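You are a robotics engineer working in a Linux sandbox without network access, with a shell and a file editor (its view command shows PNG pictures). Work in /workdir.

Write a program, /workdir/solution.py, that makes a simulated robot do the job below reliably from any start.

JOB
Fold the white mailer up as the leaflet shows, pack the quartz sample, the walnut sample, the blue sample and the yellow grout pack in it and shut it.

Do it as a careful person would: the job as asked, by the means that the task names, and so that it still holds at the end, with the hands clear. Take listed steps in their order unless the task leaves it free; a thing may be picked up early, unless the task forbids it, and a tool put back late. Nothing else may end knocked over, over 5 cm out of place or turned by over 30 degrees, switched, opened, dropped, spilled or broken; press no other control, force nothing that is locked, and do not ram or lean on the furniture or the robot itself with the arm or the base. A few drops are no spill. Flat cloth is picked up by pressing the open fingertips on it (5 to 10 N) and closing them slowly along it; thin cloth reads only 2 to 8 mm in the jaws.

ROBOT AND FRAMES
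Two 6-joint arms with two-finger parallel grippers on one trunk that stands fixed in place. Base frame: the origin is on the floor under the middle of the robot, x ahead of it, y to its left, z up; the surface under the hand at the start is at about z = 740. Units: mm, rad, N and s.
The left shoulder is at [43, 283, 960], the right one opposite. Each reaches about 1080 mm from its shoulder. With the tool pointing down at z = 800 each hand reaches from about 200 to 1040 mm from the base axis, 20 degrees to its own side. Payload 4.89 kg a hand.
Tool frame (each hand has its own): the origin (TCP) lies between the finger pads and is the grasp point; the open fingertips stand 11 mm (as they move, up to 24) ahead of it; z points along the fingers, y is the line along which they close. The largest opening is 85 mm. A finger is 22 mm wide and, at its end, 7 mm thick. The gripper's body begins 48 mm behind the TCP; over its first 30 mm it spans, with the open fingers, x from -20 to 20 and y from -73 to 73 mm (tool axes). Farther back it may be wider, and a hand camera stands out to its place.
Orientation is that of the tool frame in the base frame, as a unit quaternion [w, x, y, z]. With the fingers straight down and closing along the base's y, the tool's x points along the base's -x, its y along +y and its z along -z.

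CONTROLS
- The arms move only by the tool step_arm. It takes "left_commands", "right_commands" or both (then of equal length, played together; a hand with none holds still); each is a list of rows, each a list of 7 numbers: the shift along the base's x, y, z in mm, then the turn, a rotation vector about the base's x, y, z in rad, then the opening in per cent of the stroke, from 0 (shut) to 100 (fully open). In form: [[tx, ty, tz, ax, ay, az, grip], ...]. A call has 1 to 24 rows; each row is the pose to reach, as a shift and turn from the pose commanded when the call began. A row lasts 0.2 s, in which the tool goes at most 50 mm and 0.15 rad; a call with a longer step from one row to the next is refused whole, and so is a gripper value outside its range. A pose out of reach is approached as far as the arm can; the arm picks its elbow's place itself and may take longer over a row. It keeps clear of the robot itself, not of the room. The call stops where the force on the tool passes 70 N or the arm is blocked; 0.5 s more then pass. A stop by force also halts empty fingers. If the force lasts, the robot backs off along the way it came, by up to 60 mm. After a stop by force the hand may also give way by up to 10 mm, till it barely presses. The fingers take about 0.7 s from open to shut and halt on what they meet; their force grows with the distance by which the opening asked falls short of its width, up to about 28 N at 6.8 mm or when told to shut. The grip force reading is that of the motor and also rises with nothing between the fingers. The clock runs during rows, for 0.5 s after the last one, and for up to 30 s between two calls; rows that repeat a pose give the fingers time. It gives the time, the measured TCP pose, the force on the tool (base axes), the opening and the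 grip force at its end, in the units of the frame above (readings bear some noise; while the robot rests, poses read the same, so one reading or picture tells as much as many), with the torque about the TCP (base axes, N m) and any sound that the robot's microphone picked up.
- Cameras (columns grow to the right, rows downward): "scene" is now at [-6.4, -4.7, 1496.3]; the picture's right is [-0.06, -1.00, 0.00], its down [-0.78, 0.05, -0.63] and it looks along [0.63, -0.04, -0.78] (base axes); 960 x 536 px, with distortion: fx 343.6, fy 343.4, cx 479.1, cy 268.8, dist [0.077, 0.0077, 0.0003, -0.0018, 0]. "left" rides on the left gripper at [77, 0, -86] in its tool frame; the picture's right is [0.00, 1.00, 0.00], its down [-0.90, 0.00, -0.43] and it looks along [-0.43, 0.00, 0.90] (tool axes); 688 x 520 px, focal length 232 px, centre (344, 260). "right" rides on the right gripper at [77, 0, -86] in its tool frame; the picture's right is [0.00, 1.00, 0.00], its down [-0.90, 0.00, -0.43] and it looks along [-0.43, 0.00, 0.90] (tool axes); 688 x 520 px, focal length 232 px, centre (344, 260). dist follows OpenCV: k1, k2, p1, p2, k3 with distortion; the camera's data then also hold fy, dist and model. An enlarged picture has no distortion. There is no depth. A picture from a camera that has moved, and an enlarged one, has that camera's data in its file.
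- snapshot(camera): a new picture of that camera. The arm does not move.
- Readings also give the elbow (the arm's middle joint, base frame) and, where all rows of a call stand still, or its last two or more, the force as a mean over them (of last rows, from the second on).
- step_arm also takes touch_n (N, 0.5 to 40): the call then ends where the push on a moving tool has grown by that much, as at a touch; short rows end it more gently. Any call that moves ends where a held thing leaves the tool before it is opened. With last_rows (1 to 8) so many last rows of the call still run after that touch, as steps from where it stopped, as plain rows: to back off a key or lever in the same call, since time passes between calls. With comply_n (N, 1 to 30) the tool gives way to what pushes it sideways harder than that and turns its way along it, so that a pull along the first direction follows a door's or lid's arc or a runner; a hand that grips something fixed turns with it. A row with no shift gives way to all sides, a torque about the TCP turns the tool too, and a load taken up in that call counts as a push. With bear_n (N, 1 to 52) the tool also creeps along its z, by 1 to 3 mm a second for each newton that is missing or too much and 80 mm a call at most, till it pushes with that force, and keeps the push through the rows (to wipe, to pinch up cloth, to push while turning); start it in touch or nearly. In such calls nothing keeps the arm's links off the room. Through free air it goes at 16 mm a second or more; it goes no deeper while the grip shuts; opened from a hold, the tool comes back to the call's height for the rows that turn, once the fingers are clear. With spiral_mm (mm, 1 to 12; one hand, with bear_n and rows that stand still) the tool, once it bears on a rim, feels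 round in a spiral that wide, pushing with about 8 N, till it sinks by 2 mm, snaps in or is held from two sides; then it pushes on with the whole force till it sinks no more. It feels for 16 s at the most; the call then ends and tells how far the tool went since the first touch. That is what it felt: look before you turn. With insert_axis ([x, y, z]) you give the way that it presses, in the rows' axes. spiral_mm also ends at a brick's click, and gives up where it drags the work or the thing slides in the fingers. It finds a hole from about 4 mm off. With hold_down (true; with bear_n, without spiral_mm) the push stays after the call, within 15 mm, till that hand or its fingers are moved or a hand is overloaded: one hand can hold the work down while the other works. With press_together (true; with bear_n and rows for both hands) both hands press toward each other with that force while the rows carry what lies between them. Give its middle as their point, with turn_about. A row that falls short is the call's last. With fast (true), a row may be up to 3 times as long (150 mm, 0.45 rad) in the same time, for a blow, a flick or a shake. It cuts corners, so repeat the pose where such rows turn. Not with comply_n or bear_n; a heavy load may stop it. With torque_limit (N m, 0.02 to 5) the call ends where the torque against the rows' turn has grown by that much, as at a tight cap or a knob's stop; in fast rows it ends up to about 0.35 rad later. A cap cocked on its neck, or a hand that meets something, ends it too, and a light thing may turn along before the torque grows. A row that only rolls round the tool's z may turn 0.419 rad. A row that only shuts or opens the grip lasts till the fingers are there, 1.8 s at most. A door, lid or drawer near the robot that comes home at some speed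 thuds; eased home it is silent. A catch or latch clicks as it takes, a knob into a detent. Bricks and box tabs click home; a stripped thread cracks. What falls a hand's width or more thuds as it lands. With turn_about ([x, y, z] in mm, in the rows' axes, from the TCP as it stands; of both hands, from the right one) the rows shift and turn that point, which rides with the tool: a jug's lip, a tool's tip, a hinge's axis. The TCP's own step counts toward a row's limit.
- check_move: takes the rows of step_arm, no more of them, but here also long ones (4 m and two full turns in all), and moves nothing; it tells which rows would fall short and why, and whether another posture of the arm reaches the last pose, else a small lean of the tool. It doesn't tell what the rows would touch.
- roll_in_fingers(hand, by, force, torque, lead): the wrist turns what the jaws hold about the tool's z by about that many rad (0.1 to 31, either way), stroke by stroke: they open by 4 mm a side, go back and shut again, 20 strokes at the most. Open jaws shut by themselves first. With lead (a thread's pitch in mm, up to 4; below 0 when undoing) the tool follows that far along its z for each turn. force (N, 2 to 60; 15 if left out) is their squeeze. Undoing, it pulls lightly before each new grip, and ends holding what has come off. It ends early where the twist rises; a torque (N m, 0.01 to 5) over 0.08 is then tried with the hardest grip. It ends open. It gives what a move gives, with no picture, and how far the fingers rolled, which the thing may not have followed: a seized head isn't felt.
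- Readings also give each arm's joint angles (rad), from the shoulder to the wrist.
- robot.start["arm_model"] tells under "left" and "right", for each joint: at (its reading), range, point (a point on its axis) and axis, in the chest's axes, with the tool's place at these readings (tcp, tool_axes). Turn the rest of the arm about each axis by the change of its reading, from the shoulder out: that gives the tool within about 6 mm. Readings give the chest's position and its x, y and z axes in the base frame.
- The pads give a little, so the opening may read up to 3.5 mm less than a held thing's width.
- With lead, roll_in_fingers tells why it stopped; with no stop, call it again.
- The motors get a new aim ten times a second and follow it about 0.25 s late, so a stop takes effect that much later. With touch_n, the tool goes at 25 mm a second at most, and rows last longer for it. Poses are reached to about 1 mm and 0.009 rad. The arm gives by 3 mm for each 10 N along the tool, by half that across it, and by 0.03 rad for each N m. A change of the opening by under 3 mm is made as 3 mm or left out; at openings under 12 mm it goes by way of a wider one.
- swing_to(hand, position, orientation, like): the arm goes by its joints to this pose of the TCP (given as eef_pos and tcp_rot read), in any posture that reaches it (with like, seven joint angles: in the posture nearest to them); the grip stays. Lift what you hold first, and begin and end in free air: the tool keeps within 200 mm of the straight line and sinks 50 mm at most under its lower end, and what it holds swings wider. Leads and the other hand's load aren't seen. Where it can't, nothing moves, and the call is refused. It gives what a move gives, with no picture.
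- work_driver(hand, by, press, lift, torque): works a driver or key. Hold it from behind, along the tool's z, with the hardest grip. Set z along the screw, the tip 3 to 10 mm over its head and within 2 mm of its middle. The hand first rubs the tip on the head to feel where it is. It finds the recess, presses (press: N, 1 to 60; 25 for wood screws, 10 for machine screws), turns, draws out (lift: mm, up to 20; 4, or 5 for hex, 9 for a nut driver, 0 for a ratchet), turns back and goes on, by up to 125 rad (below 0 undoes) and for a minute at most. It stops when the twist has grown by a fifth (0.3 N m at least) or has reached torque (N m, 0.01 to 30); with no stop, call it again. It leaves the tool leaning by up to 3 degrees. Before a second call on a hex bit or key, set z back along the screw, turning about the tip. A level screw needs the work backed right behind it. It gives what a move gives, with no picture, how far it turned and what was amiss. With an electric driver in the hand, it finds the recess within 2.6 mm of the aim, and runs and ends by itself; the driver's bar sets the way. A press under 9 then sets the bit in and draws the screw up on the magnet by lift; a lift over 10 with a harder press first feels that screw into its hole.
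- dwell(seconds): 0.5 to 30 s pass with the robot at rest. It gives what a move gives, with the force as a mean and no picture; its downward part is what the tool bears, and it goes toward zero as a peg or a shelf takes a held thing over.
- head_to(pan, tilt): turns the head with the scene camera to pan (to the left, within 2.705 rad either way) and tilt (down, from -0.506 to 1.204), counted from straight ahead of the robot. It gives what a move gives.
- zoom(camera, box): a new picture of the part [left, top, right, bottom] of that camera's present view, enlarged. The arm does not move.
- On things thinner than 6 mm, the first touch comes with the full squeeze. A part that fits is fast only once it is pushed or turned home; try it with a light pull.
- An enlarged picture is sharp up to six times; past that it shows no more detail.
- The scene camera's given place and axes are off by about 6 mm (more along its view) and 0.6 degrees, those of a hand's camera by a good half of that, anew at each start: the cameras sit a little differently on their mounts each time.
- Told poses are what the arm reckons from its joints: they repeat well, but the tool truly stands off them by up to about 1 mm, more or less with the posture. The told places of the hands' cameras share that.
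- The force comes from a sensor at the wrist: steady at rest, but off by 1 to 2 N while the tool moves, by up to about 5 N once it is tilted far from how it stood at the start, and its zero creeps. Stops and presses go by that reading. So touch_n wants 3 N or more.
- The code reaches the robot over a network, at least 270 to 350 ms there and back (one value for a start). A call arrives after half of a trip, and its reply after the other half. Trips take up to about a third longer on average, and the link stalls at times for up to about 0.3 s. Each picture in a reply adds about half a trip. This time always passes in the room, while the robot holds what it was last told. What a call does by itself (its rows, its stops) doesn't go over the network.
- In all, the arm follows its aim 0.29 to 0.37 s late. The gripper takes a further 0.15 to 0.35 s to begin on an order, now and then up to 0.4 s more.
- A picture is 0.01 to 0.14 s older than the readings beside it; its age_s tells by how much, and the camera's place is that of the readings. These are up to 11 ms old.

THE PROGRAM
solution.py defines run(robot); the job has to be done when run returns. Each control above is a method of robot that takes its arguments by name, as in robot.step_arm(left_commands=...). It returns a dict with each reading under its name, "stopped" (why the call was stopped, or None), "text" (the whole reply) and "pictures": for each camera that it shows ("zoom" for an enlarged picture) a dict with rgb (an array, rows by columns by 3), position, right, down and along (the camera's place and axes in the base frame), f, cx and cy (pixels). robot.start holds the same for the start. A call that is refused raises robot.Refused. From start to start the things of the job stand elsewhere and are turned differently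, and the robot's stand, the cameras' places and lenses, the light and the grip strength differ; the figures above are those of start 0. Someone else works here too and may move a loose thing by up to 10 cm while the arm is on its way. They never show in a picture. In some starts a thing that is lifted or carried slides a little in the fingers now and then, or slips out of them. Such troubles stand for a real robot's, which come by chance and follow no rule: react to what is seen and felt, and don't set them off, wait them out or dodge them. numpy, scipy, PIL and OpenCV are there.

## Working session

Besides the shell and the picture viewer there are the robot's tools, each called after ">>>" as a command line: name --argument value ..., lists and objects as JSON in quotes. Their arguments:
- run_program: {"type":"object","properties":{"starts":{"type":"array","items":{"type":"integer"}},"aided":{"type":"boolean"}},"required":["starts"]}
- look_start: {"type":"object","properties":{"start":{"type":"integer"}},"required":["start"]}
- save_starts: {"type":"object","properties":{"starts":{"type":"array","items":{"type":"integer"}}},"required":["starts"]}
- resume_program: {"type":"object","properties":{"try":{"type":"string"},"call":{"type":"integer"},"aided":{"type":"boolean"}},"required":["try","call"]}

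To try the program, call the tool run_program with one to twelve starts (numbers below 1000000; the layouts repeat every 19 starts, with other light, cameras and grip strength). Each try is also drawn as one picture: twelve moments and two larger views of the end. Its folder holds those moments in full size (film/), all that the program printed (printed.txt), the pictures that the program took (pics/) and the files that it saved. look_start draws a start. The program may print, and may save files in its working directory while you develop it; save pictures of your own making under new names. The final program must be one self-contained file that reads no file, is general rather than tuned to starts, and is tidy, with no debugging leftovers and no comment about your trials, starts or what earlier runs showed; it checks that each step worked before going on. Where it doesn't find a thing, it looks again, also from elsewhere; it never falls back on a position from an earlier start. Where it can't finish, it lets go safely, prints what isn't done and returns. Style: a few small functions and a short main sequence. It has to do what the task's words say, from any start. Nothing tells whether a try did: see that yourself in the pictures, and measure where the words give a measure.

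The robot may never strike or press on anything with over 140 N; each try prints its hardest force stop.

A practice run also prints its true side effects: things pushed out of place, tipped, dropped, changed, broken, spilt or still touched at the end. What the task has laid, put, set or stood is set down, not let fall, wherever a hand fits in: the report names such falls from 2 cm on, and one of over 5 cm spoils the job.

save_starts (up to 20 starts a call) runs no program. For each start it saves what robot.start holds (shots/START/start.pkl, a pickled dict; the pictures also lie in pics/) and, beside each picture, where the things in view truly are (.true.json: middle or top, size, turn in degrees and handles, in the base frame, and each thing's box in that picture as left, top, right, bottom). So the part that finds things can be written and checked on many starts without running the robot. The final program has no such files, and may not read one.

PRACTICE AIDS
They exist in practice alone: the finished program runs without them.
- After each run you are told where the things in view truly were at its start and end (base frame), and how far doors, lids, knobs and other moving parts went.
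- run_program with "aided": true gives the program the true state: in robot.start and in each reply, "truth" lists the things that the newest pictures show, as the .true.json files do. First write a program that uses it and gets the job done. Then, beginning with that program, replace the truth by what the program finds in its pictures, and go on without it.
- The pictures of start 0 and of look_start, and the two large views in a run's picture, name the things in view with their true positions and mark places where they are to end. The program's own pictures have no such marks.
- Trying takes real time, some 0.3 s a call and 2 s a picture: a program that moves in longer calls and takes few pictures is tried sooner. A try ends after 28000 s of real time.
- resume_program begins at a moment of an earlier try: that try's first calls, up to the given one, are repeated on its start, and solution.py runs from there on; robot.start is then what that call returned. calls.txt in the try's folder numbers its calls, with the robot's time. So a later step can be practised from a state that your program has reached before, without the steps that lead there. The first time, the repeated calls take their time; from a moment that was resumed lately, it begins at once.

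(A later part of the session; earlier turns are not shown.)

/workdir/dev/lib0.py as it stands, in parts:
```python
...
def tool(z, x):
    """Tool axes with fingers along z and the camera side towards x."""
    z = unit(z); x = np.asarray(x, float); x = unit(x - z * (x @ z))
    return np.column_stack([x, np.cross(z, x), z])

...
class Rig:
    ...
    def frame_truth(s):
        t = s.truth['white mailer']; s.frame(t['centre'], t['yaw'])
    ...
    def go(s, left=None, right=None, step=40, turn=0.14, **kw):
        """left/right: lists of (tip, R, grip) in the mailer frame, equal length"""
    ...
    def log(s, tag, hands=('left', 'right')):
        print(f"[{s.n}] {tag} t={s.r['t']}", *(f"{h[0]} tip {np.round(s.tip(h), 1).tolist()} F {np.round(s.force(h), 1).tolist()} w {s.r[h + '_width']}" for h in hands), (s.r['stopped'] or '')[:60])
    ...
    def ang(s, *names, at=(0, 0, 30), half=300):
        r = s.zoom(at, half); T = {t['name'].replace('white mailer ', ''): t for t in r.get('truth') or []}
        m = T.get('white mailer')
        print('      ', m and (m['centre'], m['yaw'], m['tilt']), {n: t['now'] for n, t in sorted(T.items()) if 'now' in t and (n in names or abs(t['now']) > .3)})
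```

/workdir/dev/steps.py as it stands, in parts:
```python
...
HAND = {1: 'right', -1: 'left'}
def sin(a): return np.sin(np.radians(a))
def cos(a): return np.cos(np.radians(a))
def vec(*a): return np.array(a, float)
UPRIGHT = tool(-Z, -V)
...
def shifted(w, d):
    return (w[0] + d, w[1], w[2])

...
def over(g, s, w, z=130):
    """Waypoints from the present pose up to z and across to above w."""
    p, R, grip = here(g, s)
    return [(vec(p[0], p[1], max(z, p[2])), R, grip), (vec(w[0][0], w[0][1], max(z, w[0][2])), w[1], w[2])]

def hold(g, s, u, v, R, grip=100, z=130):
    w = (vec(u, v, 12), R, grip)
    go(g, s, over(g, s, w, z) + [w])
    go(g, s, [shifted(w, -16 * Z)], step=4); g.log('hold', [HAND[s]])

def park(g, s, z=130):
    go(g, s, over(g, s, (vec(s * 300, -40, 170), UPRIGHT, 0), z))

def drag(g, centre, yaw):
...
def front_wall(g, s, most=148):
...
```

```bash
cd /workdir && cat dev/lib0.py && cat dev/steps.py && cat dev/e4.py && cat dev/mk.sh && ls runs
```

```text
import time
import numpy as np
import cv2
from scipy.spatial.transform import Rotation as Rot

TABLE = 740.0
def unit(v):
    v = np.asarray(v, float)
    return v / np.linalg.norm(v)

def tool(z, x):
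    """Tool axes with fingers along z and the camera side towards x."""
    z = unit(z); x = np.asarray(x, float); x = unit(x - z * (x @ z))
    return np.column_stack([x, np.cross(z, x), z])

def tip_ahead(grip):
    return float(np.sqrt(57.5 ** 2 - (0.425 * grip - 5.5) ** 2) - 33)

class Rig:
    def __init__(s, robot):
        s.robot = robot; s.r = robot.start; s.cmd = {}; s.grip = {}; s.truth = {}
        for h in ('left', 'right'):
            s.cmd[h] = s.pose(h); s.grip[h] = float(np.clip(s.r[h + '_width'] / 85 * 100, 0, 100))
        s.o = np.zeros(3); s.M = np.eye(3); s.n = 0
        s.note(s.r)
        s.scene = (s.r['pictures'] if 'scene' in s.r['pictures'] else s.snap()['pictures'])['scene']
    def note(s, r):
        for t in r.get('truth') or []: s.truth[t['name'].replace('white mailer ', '')] = t
    def pose(s, h):
        w, x, y, z = s.r[h + '_tcp_rot']
        return np.array(s.r[h + '_eef_pos'], float), Rot.from_quat([x, y, z, w]).as_matrix()
    def frame(s, c, yaw):
        s.o = np.array([c[0], c[1], TABLE]); s.M = Rot.from_euler('z', yaw, degrees=True).as_matrix()
    def frame_truth(s):
        t = s.truth['white mailer']; s.frame(t['centre'], t['yaw'])
    def tip(s, h):
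        p, R = s.pose(h)
        return s.M.T @ (p + R[:, 2] * tip_ahead(s.r[h + '_width'] / .85) - s.o)
    def force(s, h):
        return s.M.T @ np.array(s.r[h + '_ft_force'])
    def W(s, tip, R, grip):
        R = s.M @ R
        return s.o + s.M @ np.asarray(tip, float) - R[:, 2] * tip_ahead(grip), R, grip
    def go(s, left=None, right=None, step=40, turn=0.14, **kw):
        """left/right: lists of (tip, R, grip) in the mailer frame, equal length"""
        paths = {h: [s.W(*w) for w in p] for h, p in (('left', left), ('right', right)) if p}
        rows = {h: [] for h in paths}
        last = {h: (*s.cmd[h], s.grip[h]) for h in paths}
        for i in range(max(map(len, paths.values()))):
            nxt = {h: p[min(i, len(p) - 1)] for h, p in paths.items()}
            rv = {h: Rot.from_matrix(nxt[h][1] @ last[h][1].T).as_rotvec() for h in paths}
            n = max(1, *(int(np.ceil(max(np.linalg.norm(nxt[h][0] - last[h][0]) / step, np.linalg.norm(rv[h]) / turn) - 1e-6)) for h in paths))
            for h in paths:
                for k in range(1, n + 1):
                    f = k / n
                    rows[h].append((last[h][0] + f * (nxt[h][0] - last[h][0]), Rot.from_rotvec(f * rv[h]).as_matrix() @ last[h][1], last[h][2] + f * (nxt[h][2] - last[h][2])))
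            last = nxt
        N = len(next(iter(rows.values())))
        for a in range(0, N, 24):
            args = {h + '_commands': [[*(p - s.cmd[h][0]), *Rot.from_matrix(R @ s.cmd[h][1].T).as_rotvec(), g] for p, R, g in rows[h][a:a + 24]] for h in rows}
            args = {k: np.array(v).tolist() for k, v in args.items()}
            s.r = s.robot.step_arm(**args, **kw); s.note(s.r); s.n += 1
            for h in rows:
                p, R, s.grip[h] = rows[h][min(a + 24, N) - 1]
                s.cmd[h] = s.pose(h) if s.r['stopped'] or 'bear_n' in kw or 'comply_n' in kw else (p, R)
            if s.r['stopped']: break
        return s.r['stopped']
    def log(s, tag, hands=('left', 'right')):
        print(f"[{s.n}] {tag} t={s.r['t']}", *(f"{h[0]} tip {np.round(s.tip(h), 1).tolist()} F {np.round(s.force(h), 1).tolist()} w {s.r[h + '_width']}" for h in hands), (s.r['stopped'] or '')[:60])
    def snap(s, cam='scene'):
        r = s.robot.snapshot(camera=cam); s.n += 1; s.note(r); return r
    def zoom(s, at=(0, 0, 30), half=300, cam='scene'):
        p = s.scene
        X = s.o + s.M @ np.array(at, float) - p['position']; z = X @ p['along']
        x = p['cx'] + p['f'] * (X @ p['right']) / z; y = p['cy'] + p['f'] * (X @ p['down']) / z; w = half * p['f'] / z
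        r = s.robot.zoom(camera='scene', box=[int(x - w), int(y - w * .56), int(x + w), int(y + w * .56)]); s.n += 1; s.note(r); return r
    def angles(s, r=None):
        T = {t['name'].replace('white mailer ', ''): t for t in (r or s.r).get('truth') or []}
        m = T.get('white mailer')
        print('    ', m and (m['centre'], m['yaw'], m['tilt']), {n: t['now'] for n, t in sorted(T.items()) if 'now' in t})
    def ang(s, *names, at=(0, 0, 30), half=300):
        r = s.zoom(at, half); T = {t['name'].replace('white mailer ', ''): t for t in r.get('truth') or []}
        m = T.get('white mailer')
        print('      ', m and (m['centre'], m['yaw'], m['tilt']), {n: t['now'] for n, t in sorted(T.items()) if 'now' in t and (n in names or abs(t['now']) > .3)})

U, V, Z = np.eye(3)
HAND = {1: 'right', -1: 'left'}
def sin(a): return np.sin(np.radians(a))
def cos(a): return np.cos(np.radians(a))
def vec(*a): return np.array(a, float)
UPRIGHT = tool(-Z, -V)

def go(g, s, path, **kw):
    return g.go(**{HAND[s]: path}, **kw)

def here(g, s):
    p, R = g.cmd[HAND[s]]; grip = g.grip[HAND[s]]
    return g.M.T @ (p + R[:, 2] * tip_ahead(grip) - g.o), g.M.T @ R, grip

def shifted(w, d):
    return (w[0] + d, w[1], w[2])

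def touching(point, n, R):
    """Shut fingers whose foremost corner lies on the plane through point with the normal n."""
    return (point + n * (11 * abs(n @ R[:, 0]) + 7 * abs(n @ R[:, 1])), R, 0)

def over(g, s, w, z=130):
    """Waypoints from the present pose up to z and across to above w."""
    p, R, grip = here(g, s)
    return [(vec(p[0], p[1], max(z, p[2])), R, grip), (vec(w[0][0], w[0][1], max(z, w[0][2])), w[1], w[2])]

def hold(g, s, u, v, R, grip=100, z=130):
    w = (vec(u, v, 12), R, grip)
    go(g, s, over(g, s, w, z) + [w])
    go(g, s, [shifted(w, -16 * Z)], step=4); g.log('hold', [HAND[s]])

def park(g, s, z=130):
    go(g, s, over(g, s, (vec(s * 300, -40, 170), UPRIGHT, 0), z))

def drag(g, centre, yaw):
    start = [(vec(s * 145, 0, 12), UPRIGHT, 0) for s in (-1, 1)]
    g.go(*[over(g, s, w) + [w] for s, w in zip((-1, 1), start)])
    g.go(*[[shifted(w, -12 * Z)] for w in start], step=4); g.log('pressed')
    shift = g.M.T @ (vec(*centre, TABLE) - g.o)
    turn = Rot.from_matrix(g.M.T @ Rot.from_euler('z', yaw, degrees=True).as_matrix()).as_rotvec()
    def moved(w, f):
        T = Rot.from_rotvec(f * turn).as_matrix()
        return (T @ (w[0] - 12 * Z) + f * shift, T @ w[1], 0)
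    g.go(*[[moved(w, f) for f in np.linspace(0, 1, 7)[1:]] for w in start], step=10); g.log('dragged')
    g.frame(centre, yaw)
    g.go(*[[w, shifted(w, 100 * Z)] for w in start], step=20)

def front_wall(g, s, most=148):
    R = tool((0, sin(30), -cos(30)), s * U)
    def push(a):
        out, n = vec(0, -cos(a), sin(a)), vec(0, -sin(a), -cos(a))
        hinge = vec(s * 70, -66.5, 1.5)
        if a < 60:
            return (hinge + 73 * out + 1.5 * n + 14 * R[:, 2] + 7 * vec(0, -cos(30), -sin(30)), R, 0)
        return touching(hinge + (59 if a < 100 else 55) * out + 1.5 * n, n, R)
    w = shifted(push(0), -15 * V)
    go(g, s, over(g, s, w) + [w])
    for seq in ((0, 10, 20), (30, 45, 60, 75, 90), (105, 120, 130), (140, most)):
        go(g, s, [push(a) for a in seq], step=6); g.log('front %d' % seq[-1])
    g.ang('front wall')
    go(g, s, [push(a) for a in (130, 110, 90, 70)] + [shifted(push(70), vec(0, -10, 60))], step=10); g.ang('front wall')

def back_point(a, u, r):
    n = vec(0, sin(a), -cos(a))
    return vec(u, 66.5 + r * cos(a), 1.5 + r * sin(a)) + 1.5 * n, n

def back_lift(g, s):
    out = vec(s * .33, .944, 0); along = vec(s * .944, -.33, 0)
    R = tool(-cos(10) * Z - sin(10) * along, -out)
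    def at(a, push):
        r = 189 - push
        return (vec(s * 113 - push * out[0], 66.5 + r * cos(a), 1.2 + r * sin(a)) + 11 * out, R, 0)
    w = shifted(at(0, -8), 10 * Z)
    go(g, s, over(g, s, w, 100) + [w])
    go(g, s, [at(0, -8), at(0, 4)], step=3); g.log('press')
    for seq in ((3, 6, 12), (18, 24), (30,)):
        go(g, s, [at(a, 4) for a in seq], step=6); g.log('lift', [HAND[s]]); g.ang('back wall')
    go(g, s, [at(20, 4), at(13, 3), at(11, -10)], step=6); g.log('off', [HAND[s]]); g.ang('back wall')

def run(robot):
    g = Rig(robot); g.frame_truth()
    drag(g, (503, 70), -90); g.ang(); g.frame_truth()
    park(g, 1)
    hold(g, -1, -55, 35, UPRIGHT)
    front_wall(g, 1); g.frame_truth()
    back_lift(g, 1)
#!/bin/bash
cd /workdir; cat "$@" > solution.py; python3 -m py_compile solution.py
002_start0
003_start18
004_start18
005_start18
006_start18
007_start18
008_start18
009_start18
010_start18
011_start18
012_start18
013_start18
```

View /workdir/start0/pics/000_scene.png

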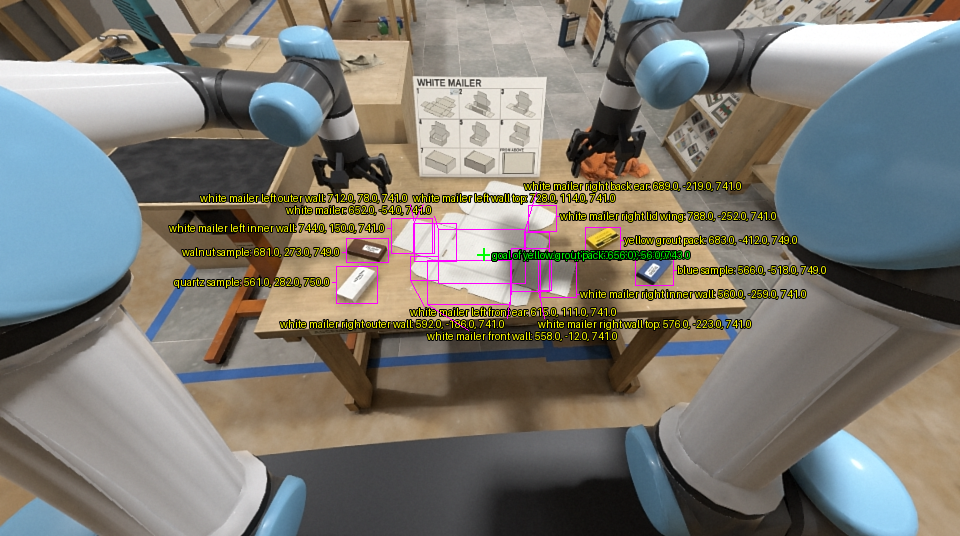

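```bash
cd /workdir && ls -la pics dev runs/013_start18 runs/013_start18/pics runs/002_start0/pics | head -120; cat runs/013_start18/printed.txt; cat runs/013_start18/calls.txt
```

```text
dev:
total 52
drwxr-xr-x 2 agent agent 4096 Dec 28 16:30 .
drwxr-xr-x 8 agent agent 4096 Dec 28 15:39 ..
-rw-r--r-- 1 agent agent 1045 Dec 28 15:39 e1.py
-rw-r--r-- 1 agent agent 1139 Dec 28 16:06 e2.py
-rw-r--r-- 1 agent agent 1292 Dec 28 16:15 e3.py
-rw-r--r-- 1 agent agent  214 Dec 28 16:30 e4.py
-rw-r--r-- 1 agent agent 1500 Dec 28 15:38 geom.py
-rw-r--r-- 1 agent agent 4765 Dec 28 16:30 lib0.py
-rwxr-xr-x 1 agent agent   83 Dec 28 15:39 mk.sh
-rw-r--r-- 1 agent agent 1169 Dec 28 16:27 rect.py
-rw-r--r-- 1 agent agent 3434 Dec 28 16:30 steps.py
-rw-r--r-- 1 agent agent  904 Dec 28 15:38 survey.py

pics:
total 9396
drwxr-xr-x 2 agent agent    4096 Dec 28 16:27 .
drwxr-xr-x 8 agent agent    4096 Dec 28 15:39 ..
-rw-r--r-- 1 agent agent 1574892 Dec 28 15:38 rect0.png
-rw-r--r-- 1 agent agent 2985278 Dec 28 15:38 survey0.png
-rw-r--r-- 1 agent agent 1805255 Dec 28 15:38 survey1.png
-rw-r--r-- 1 agent agent 3242202 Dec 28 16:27 tables.png

runs/002_start0/pics:
total 5532
drwxr-xr-x 2 agent agent   4096 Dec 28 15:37 .
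drwxr-xr-x 4 agent agent   4096 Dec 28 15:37 ..
-rw-r--r-- 1 agent agent    190 Jan  1  1970 000_left.json
-rw-r--r-- 1 agent agent 543121 Jan  1  1970 000_left.png
-rw-r--r-- 1 agent agent    192 Jan  1  1970 000_right.json
-rw-r--r-- 1 agent agent 465369 Jan  1  1970 000_right.png
-rw-r--r-- 1 agent agent    272 Jan  1  1970 000_scene.json
-rw-r--r-- 1 agent agent 720087 Jan  1  1970 000_scene.png
-rw-r--r-- 1 agent agent    195 Jan  1  1970 001_zoom.json
-rw-r--r-- 1 agent agent 670288 Jan  1  1970 001_zoom.png
-rw-r--r-- 1 agent agent    196 Jan  1  1970 002_zoom.json
-rw-r--r-- 1 agent agent 635441 Jan  1  1970 002_zoom.png
-rw-r--r-- 1 agent agent    196 Jan  1  1970 003_zoom.json
-rw-r--r-- 1 agent agent 633760 Jan  1  1970 003_zoom.png
-rw-r--r-- 1 agent agent    196 Jan  1  1970 004_zoom.json
-rw-r--r-- 1 agent agent 643682 Jan  1  1970 004_zoom.png
-rw-r--r-- 1 agent agent    196 Jan  1  1970 005_zoom.json
-rw-r--r-- 1 agent agent 632712 Jan  1  1970 005_zoom.png
-rw-r--r-- 1 agent agent    195 Jan  1  1970 006_zoom.json
-rw-r--r-- 1 agent agent 656419 Jan  1  1970 006_zoom.png

runs/013_start18:
total 1368
drwxr-xr-x  4 agent agent    4096 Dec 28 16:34 .
drwxr-xr-x 14 agent agent    4096 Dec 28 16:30 ..
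-rw-r--r--  1 agent agent     454 Jan  1  1970 calls.txt
drwxr-xr-x  2 agent agent    4096 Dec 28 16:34 film
-rw-r--r--  1 agent agent 1363424 Jan  1  1970 film.png
drwxr-xr-x  2 agent agent    4096 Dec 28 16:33 pics
-rw-r--r--  1 agent agent    1895 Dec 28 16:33 printed.txt
-rw-r--r--  1 agent agent    8413 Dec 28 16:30 solution.py

runs/013_start18/pics:
total 7468
drwxr-xr-x 2 agent agent   4096 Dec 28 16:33 .
drwxr-xr-x 4 agent agent   4096 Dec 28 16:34 ..
-rw-r--r-- 1 agent agent    191 Jan  1  1970 000_left.json
-rw-r--r-- 1 agent agent 569766 Jan  1  1970 000_left.png
-rw-r--r-- 1 agent agent    190 Jan  1  1970 000_right.json
-rw-r--r-- 1 agent agent 467972 Jan  1  1970 000_right.png
-rw-r--r-- 1 agent agent    272 Jan  1  1970 000_scene.json
-rw-r--r-- 1 agent agent 848281 Jan  1  1970 000_scene.png
-rw-r--r-- 1 agent agent    196 Jan  1  1970 006_zoom.json
-rw-r--r-- 1 agent agent 806015 Jan  1  1970 006_zoom.png
-rw-r--r-- 1 agent agent    198 Jan  1  1970 018_zoom.json
-rw-r--r-- 1 agent agent 824409 Jan  1  1970 018_zoom.png
-rw-r--r-- 1 agent agent    196 Jan  1  1970 021_zoom.json
-rw-r--r-- 1 agent agent 821587 Jan  1  1970 021_zoom.png
-rw-r--r-- 1 agent agent    197 Jan  1  1970 027_zoom.json
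-rw-r--r-- 1 agent agent 808244 Jan  1  1970 027_zoom.png
-rw-r--r-- 1 agent agent    197 Jan  1  1970 029_zoom.json
-rw-r--r-- 1 agent agent 808257 Jan  1  1970 029_zoom.png
-rw-r--r-- 1 agent agent    197 Jan  1  1970 032_zoom.json
-rw-r--r-- 1 agent agent 807793 Jan  1  1970 032_zoom.png
-rw-r--r-- 1 agent agent    197 Jan  1  1970 034_zoom.json
-rw-r--r-- 1 agent agent 807943 Jan  1  1970 034_zoom.png
[2] pressed t=4.7 l tip [-145.3, 0.1, 2.6] F [-0.6, -0.9, 6.6] w 0.0 r tip [144.5, 0.3, 3.1] F [1.1, -2.1, 8.4] w 0.0 
[3] dragged t=8.2 l tip [-135.7, -72.8, 2.7] F [-2.1, 3.2, 6.6] w 0.0 r tip [153.6, -102.5, 3.1] F [0.7, 2.7, 5.5] w 0.0 
       ([520.0, 73.0, 742.0], -88.0, 0) {}
[8] hold t=17.2 l tip [-55.0, 34.7, 2.4] F [-2.3, -3.8, 15.0] w 85.7 
[10] front 20 t=24.6 l tip [-55.2, 37.4, 2.5] F [-2.7, 3.2, 13.7] w 85.7 r tip [70.8, -136.8, 8.2] F [3.9, -4.8, -1.3] w 0.0 
[11] front 90 t=29.0 l tip [-55.0, 37.5, 2.4] F [-2.3, 3.5, 13.1] w 85.7 r tip [70.1, -74.4, 60.3] F [0.0, -2.8, -1.2] w 0.0 
[12] front 130 t=31.6 l tip [-55.1, 37.6, 2.4] F [-2.5, 3.2, 13.1] w 85.7 r tip [69.5, -33.8, 47.6] F [0.5, -1.7, 4.1] w 0.0 
[13] front 148 t=33.5 l tip [-55.1, 37.6, 2.4] F [-2.0, 3.9, 12.9] w 85.7 r tip [69.3, -21.9, 36.0] F [-0.9, -4.2, 9.9] w 0.0 
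       ([523.0, 72.0, 741.0], -87.0, 0) {'front wall': 141.5, 'left front ear': -13.1, 'right front ear': -13.1}
       ([523.0, 72.0, 741.0], -87.0, 0) {'front wall': 74.9, 'left front ear': -0.9, 'right front ear': -0.9}
[18] press t=47.0 l tip [-55.5, 34.2, 2.2] F [-2.5, -0.2, 13.6] w 85.7 r tip [116.8, 264.9, 1.9] F [3.7, 6.7, 0.4] w 0.0 
[19] lift t=49.6 r tip [115.2, 257.5, 40.1] F [0.1, -0.2, -0.3] w 0.0 
       ([520.0, 72.0, 741.0], -88.0, 0) {'back wall': 0.0, 'front wall': 74.8, 'left front ear': -0.9}
[21] lift t=52.8 r tip [115.0, 245.6, 76.5] F [0.2, 0.4, 0.0] w 0.0 
       ([520.0, 72.0, 741.0], -88.0, 0) {'back wall': 0.0, 'front wall': 74.8, 'left front ear': -0.9}
[23] lift t=55.2 r tip [115.1, 237.4, 93.8] F [0.2, 0.1, -0.3] w 0.0 
       ([520.0, 72.0, 741.0], -88.0, 0) {'back wall': 0.0, 'front wall': 74.8, 'left front ear': -0.9}
[25] off t=59.4 r tip [120.1, 272.3, 39.3] F [0.7, -0.4, 0.1] w 0.0 
       ([520.0, 72.0, 741.0], -88.0, 0) {'back wall': 0.0, 'front wall': 74.8, 'left front ear': -0.9}
1 3.0 s step_arm
2 4.7 s step_arm
3 8.2 s step_arm
4 10.4 s step_arm
5 10.8 s zoom
6 13.0 s step_arm
7 15.4 s step_arm
8 17.2 s step_arm
9 21.7 s step_arm
10 24.6 s step_arm
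11 29.0 s step_arm
12 31.6 s step_arm
13 33.5 s step_arm
14 33.9 s zoom
15 38.7 s step_arm
16 39.1 s zoom
17 44.1 s step_arm
18 47.0 s step_arm
19 49.6 s step_arm
20 50.0 s zoom
21 52.8 s step_arm
22 53.1 s zoom
23 55.2 s step_arm
24 55.6 s zoom
25 59.4 s step_arm
26 59.7 s zoom
```

View /workdir/runs/002_start0/pics/001_zoom.png

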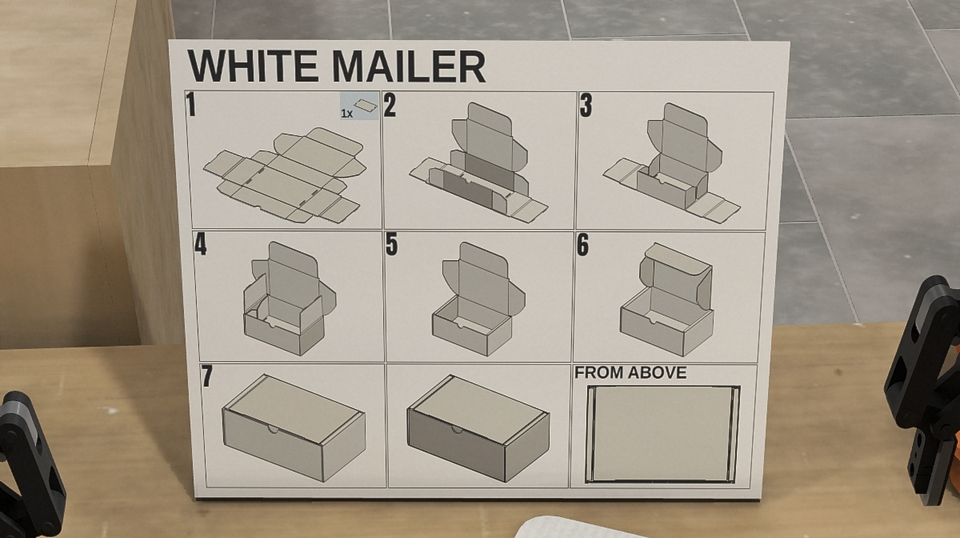

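View /workdir/runs/013_start18/pics/034_zoom.png

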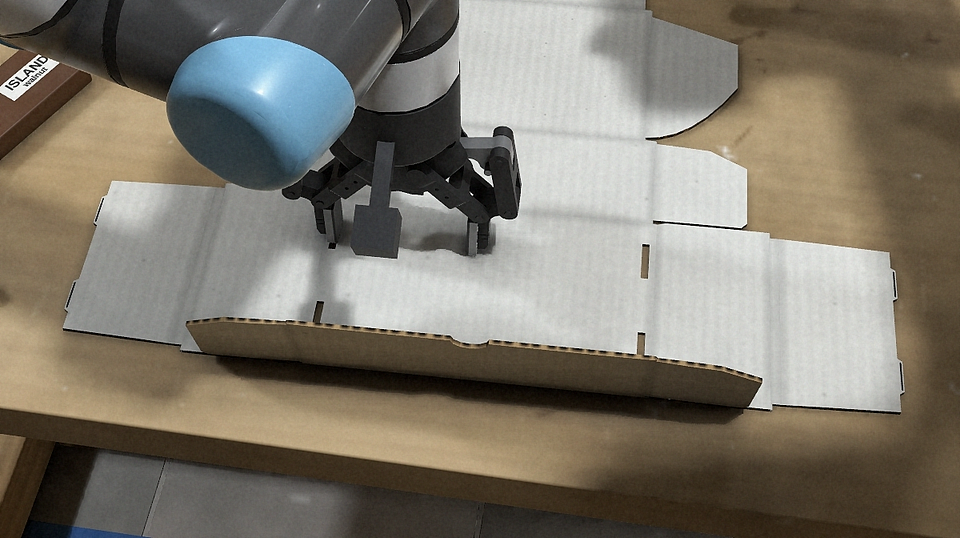

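View /workdir/pics/rect0.png

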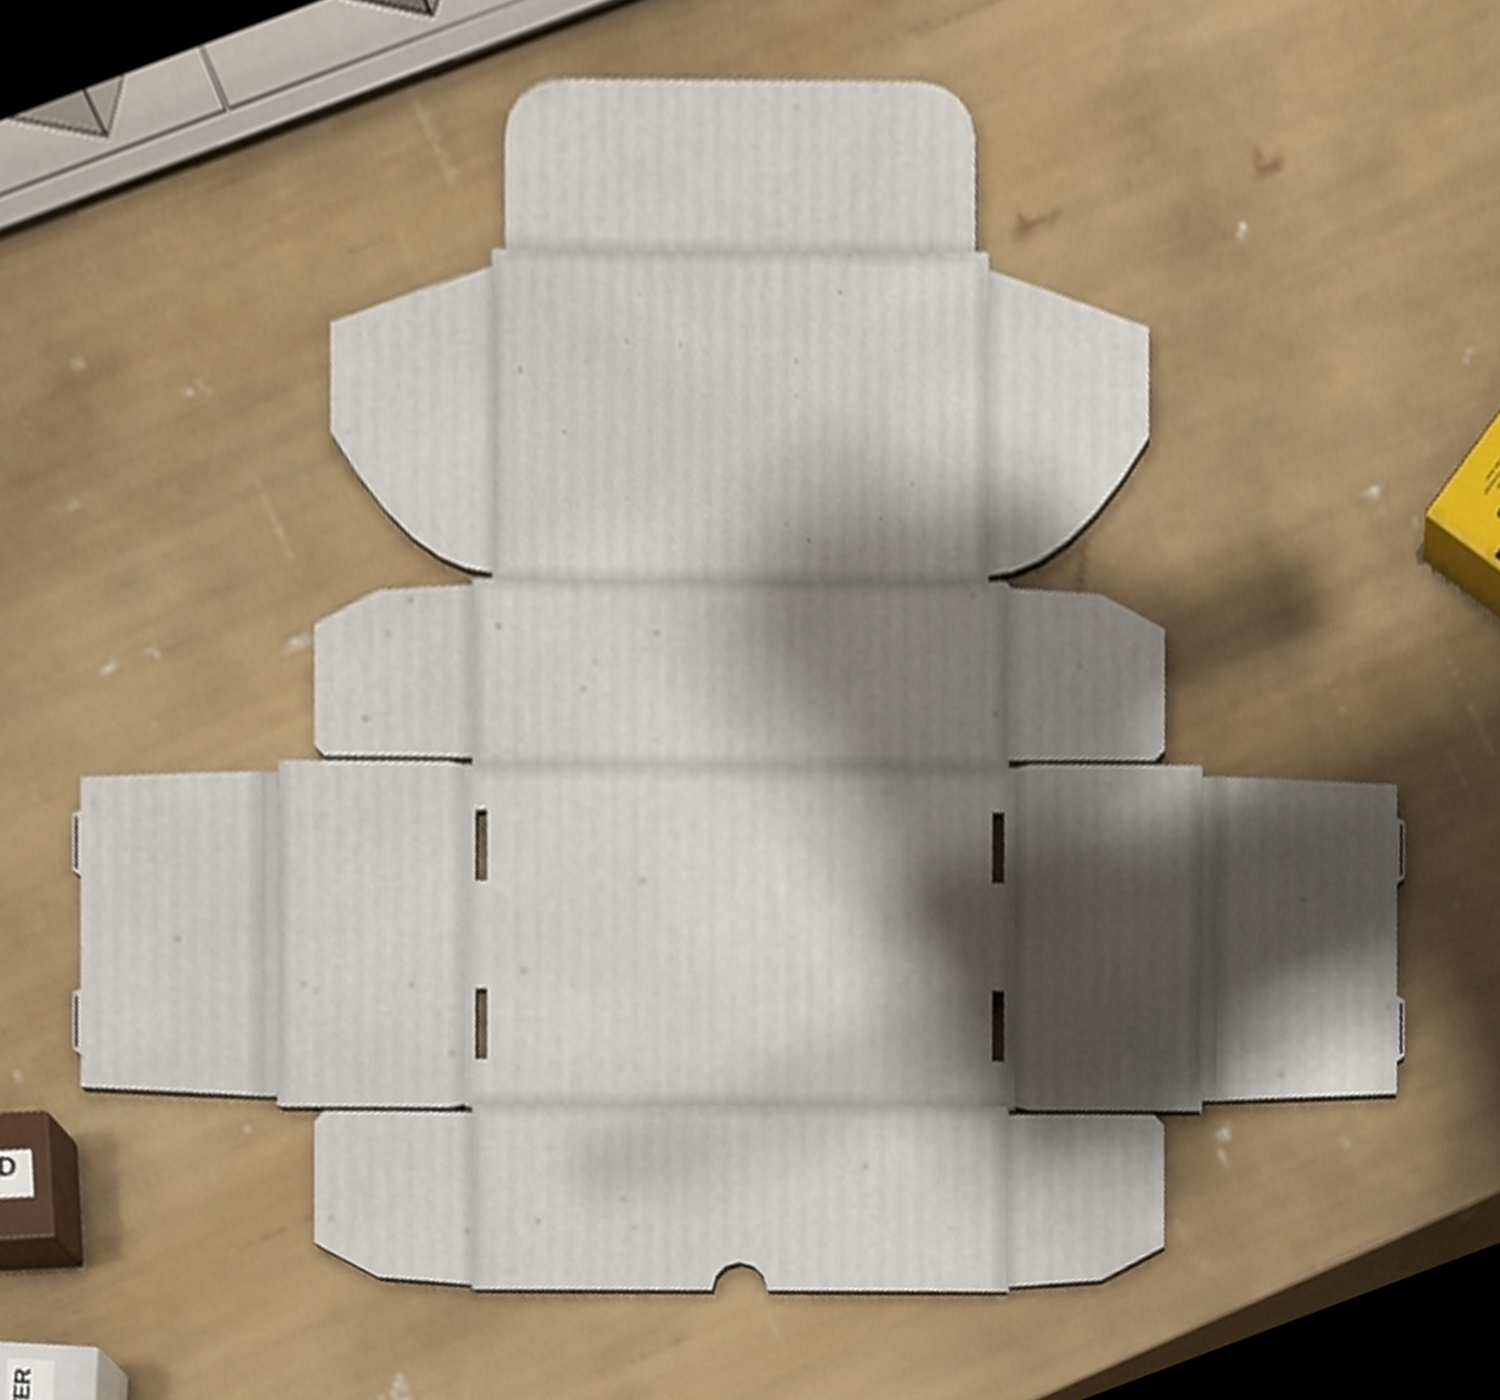

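```bash
cd /workdir && python3 - <<'E'
import re
s=open('dev/steps.py').read()
s=s[:s.index('def back_point')]
s=s.replace("def hold(g, s, u, v, R, grip=100, z=130):","def hold(g, s, u, v, R, grip=100, z=130, deep=8):").replace("[shifted(w, -16 * Z)], step=4)","[shifted(w, -(12 + deep) * Z)], step=4)")
s=s.replace("g.go(*[[shifted(w, -12 * Z)] for w in start], step=4)","g.go(*[[shifted(w, -15 * Z)] for w in start], step=4)").replace("T @ (w[0] - 12 * Z)","T @ (w[0] - 15 * Z)").replace("for w in start], step=10); g.log('dragged')","for w in start], step=6); g.log('dragged')")
s=s.replace("most=148","most=153")
s+='''
def behind_wing(s, a, push, below, r=190.7, u=119):
    """Upright shut fingers against the lid wing's far edge, the back wall at the angle a."""
    return (vec(s * u, 66.5 + r * cos(a) + 1.5 * sin(a) + 7 - push, 1.5 + r * sin(a) - below), tool(-Z, s * U), 0)

def back_lift(g, s):
    w = shifted(behind_wing(s, 0, -8, 1.5), 10 * Z)
    go(g, s, over(g, s, w, 120) + [w])
    go(g, s, [behind_wing(s, 0, -8, 2), behind_wing(s, 0, 4, 2)], step=3); g.log('press')
    for seq in (((2, 4, 1.5), (5, 4, 1.5), (10, 4, 1.5)), ((15, 4, 1.5), (20, 3, 1.5), (25, 3, 1.5), (30, 3, 1.5)), ((35, 3, 2), (40, 2, 3), (50, 1, 6), (60, 0, 10), (70, 0, 15), (80, 0, 15))):
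        go(g, s, [behind_wing(s, *a) for a in seq], step=8); g.log('lift', [HAND[s]]); g.ang('back wall', at=(0, 80, 60))
    go(g, s, [behind_wing(s, a, 0, 15) for a in (70, 60, 50, 40)] + [behind_wing(s, 35, -15, 15)], step=12); g.log('off', [HAND[s]]); g.ang('back wall', at=(0, 80, 60))
'''
open('dev/steps.py','w').write(s)
open('dev/e4.py','w').write('''
def run(robot):
    g = Rig(robot); g.frame_truth()
    drag(g, (503, 70), -90); g.ang(); g.frame_truth()
    park(g, 1)
    hold(g, -1, -55, 35, UPRIGHT)
    front_wall(g, 1); g.frame_truth()
    park(g, 1)
    hold(g, -1, 10, 15, UPRIGHT, z=30)
    back_lift(g, 1)
''')
E
dev/mk.sh dev/lib0.py dev/steps.py dev/e4.py
```

```text
(no output)
```

>>> run_program --starts '[18]' --aided true

```text
start 18: the program ran to its end; ended at 74 s after 29 calls; force stops 0; side effects: wj mailer is still touched; picture: runs/014_start18/film.png
truly, at the start (base frame, mm): white mailer middle [591.0, 89.0, 741.0], turned -84.0 degrees; quartz sample middle [485.0, 438.0, 750.0], turned -131.0 degrees; white mailer inside top [595.0, 90.0, 743.0], turned -84.0 degrees; walnut sample middle [628.0, 419.0, 749.0], turned -26.0 degrees; blue sample middle [503.0, -355.0, 749.0], turned -10.0 degrees; yellow grout pack middle [637.0, -313.0, 749.0], turned -66.0 degrees; white mailer right inner wall middle [615.0, -133.0, 741.0], turned to 0.0 degrees (shut 90.0, open 0.0); white mailer right wall top middle [611.0, -94.0, 741.0], turned to 0.0 degrees (shut 90.0, open 0.0); white mailer left inner wall middle [567.0, 312.0, 741.0], turned to 0.0 degrees (shut 90.0, open 0.0); white mailer left back ear middle [678.0, 235.0, 741.0], turned to 0.0 degrees (shut 90.0, open 0.0); white mailer left wall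 top middle [571.0, 273.0, 741.0], turned to 0.0 degrees (shut 90.0, open 0.0); white mailer right outer wall middle [606.0, -55.0, 741.0], turned to -0.0 degrees (shut 90.0, open 0.0); white mailer left lid wing middle [782.0, 235.0, 741.0], turned to 0.0 degrees (shut 90.0, open 0.0); white mailer left outer wall middle [575.0, 234.0, 741.0], turned to -0.0 degrees (shut 90.0, open 0.0); white mailer right back ear middle [707.0, -34.0, 741.0], turned to 0.0 degrees (shut 90.0, open 0.0); white mailer right front ear middle [504.0, -56.0, 741.0], turned to -0.0 degrees (shut 90.0, open 0.0)
truly, at the end (base frame, mm): white mailer middle [504.0, 5.0, 741.0], turned -87.0 degrees; quartz sample middle [485.0, 438.0, 750.0], turned -131.0 degrees; white mailer inside top [508.0, 5.0, 743.0], turned -87.0 degrees; walnut sample middle [628.0, 419.0, 749.0], turned -26.0 degrees; blue sample middle [503.0, -355.0, 749.0], turned -10.0 degrees; yellow grout pack middle [637.0, -313.0, 749.0], turned -66.0 degrees; white mailer back wall middle [607.0, 10.0, 742.0], turned to 0.0 degrees (shut 90.0, open 0.0); white mailer left outer wall middle [497.0, 149.0, 741.0], turned to 0.0 degrees (shut 90.0, open 0.0); white mailer left back ear middle [599.0, 145.0, 742.0], turned to 0.0 degrees (shut 90.0, open 0.0); white mailer front wall middle [429.0, 1.0, 777.0], turned to 76.3 degrees (shut 90.0, open 0.0); white mailer left wall top middle [495.0, 189.0, 742.0], turned to 0.1 degrees (shut 90.0, open 0.0); white mailer tuck flap middle [806.0, 20.0, 742.0], turned to 0.0 degrees (shut 90.0, open 0.0); white mailer left front ear middle [418.0, 135.0, 775.0], turned to -8.3 degrees (shut 90.0, open 0.0); white mailer lid middle [708.0, 15.0, 742.0], turned to -0.0 degrees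 (shut 90.0, open 0.0); white mailer right lid wing middle [715.0, -109.0, 742.0], turned to 1.2 degrees (shut 90.0, open 0.0); white mailer left inner wall middle [493.0, 229.0, 742.0], turned to -0.0 degrees (shut 90.0, open 0.0)
truly, parts that move: white mailer right inner wall turns from 90 (shut) to 0 (open) degrees: 0 at the start, 0 to 0.4 on the way, 0.4 at the end; white mailer right wall top turns from 90 (shut) to 0 (open) degrees: 0 at the start, 0 to 0.1 on the way, 0.1 at the end; white mailer left inner wall turns from 90 (shut) to 0 (open) degrees: 0 at the start, 0 to 0 on the way, -0 at the end; white mailer left back ear turns from 90 (shut) to 0 (open) degrees: 0 at the start, 0 to 0 on the way, 0 at the end; white mailer left wall top turns from 90 (shut) to 0 (open) degrees: 0 at the start, 0 to 0.1 on the way, 0.1 at the end; white mailer right outer wall turns from 90 (shut) to 0 (open) degrees: -0 at the start, -0 to -0 on the way, -0 at the end; white mailer left lid wing turns from 90 (shut) to 0 (open) degrees: 0 at the start, 0 to 0 on the way, 0 at the end; white mailer left outer wall turns from 90 (shut) to 0 (open) degrees: -0 at the start, -0 to -0 on the way, 0 at the end
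[2] pressed t=4.9 l tip [-145.4, -0.1, 2.5] F [-0.5, -3.0, 13.1] w 0.0 r tip [144.4, -0.1, 3.1] F [1.2, -3.1, 14.1] w 0.0 
[3] dragged t=9.6 l tip [-134.8, -71.0, 2.5] F [-2.0, 5.9, 13.9] w 0.0 r tip [153.5, -100.6, 3.0] F [0.6, 5.9, 12.8] w 0.0 
       ([517.0, 73.0, 742.0], -88.0, 0) {}
[8] hold t=19.1 l tip [-55.5, 35.0, 2.2] F [-4.9, -6.1, 26.3] w 85.7 
[10] front 20 t=26.5 l tip [-55.0, 37.0, 2.1] F [-2.9, -1.0, 23.4] w 85.7 r tip [71.0, -137.1, 7.6] F [4.3, -5.5, -1.2] w 0.0 
[11] front 90 t=30.9 l tip [-55.0, 37.1, 2.1] F [-2.9, -0.9, 23.8] w 85.7 r tip [70.2, -74.7, 60.3] F [1.5, -2.0, -0.8] w 0.0 
[12] front 130 t=33.6 l tip [-55.0, 37.1, 2.1] F [-2.6, -0.8, 23.4] w 85.7 r tip [69.5, -35.1, 47.7] F [-0.5, -1.7, 4.0] w 0.0 
[13] front 153 t=35.6 l tip [-55.0, 37.1, 2.1] F [-2.6, -0.1, 22.6] w 85.7 r tip [69.3, -20.0, 33.7] F [0.6, -6.7, 14.2] w 0.0 
       ([520.0, 72.0, 741.0], -87.0, 0) {'front wall': 145.3, 'left front ear': -22.6, 'right front ear': -22.6}
       ([520.0, 72.0, 741.0], -87.0, 0) {'front wall': 76.4, 'left front ear': -8.3, 'right front ear': -8.3}
[19] hold t=49.1 l tip [10.8, 15.5, 2.2] F [-0.7, -6.3, 23.7] w 85.7 
[21] press t=56.0 l tip [10.8, 15.6, 2.1] F [-1.8, -3.5, 23.6] w 85.7 r tip [118.7, 262.1, 3.4] F [0.4, 2.9, 4.9] w 0.0 
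[22] lift t=58.3 r tip [119.1, 257.1, 33.2] F [-0.1, -0.3, -0.2] w 0.0 
       ([504.0, 5.0, 741.0], -87.0, 0) {'back wall': 0.0, 'front wall': 76.3, 'left front ear': -8.3, 'right lid wing': 1.2}
[24] lift t=62.2 r tip [118.2, 236.4, 95.5] F [0.0, 0.1, -0.6] w 0.0 
       ([504.0, 5.0, 741.0], -87.0, 0) {'back wall': 0.0, 'front wall': 76.3, 'left front ear': -8.3, 'right lid wing': 1.2}
[26] lift t=68.3 r tip [118.9, 107.8, 174.8] F [0.0, 0.1, -0.2] w 0.0 
       ([504.0, 5.0, 741.0], -87.0, 0) {'back wall': 0.0, 'front wall': 76.3, 'left front ear': -8.3, 'right back ear': 0.7}
[28] off t=72.8 r tip [118.3, 245.6, 96.6] F [-0.0, -0.5, 0.0] w 0.0 
       ([504.0, 5.0, 741.0], -87.0, 0) {'back wall': 0.0, 'front wall': 76.3, 'left front ear': -8.3, 'right lid wing': 1.2}
```

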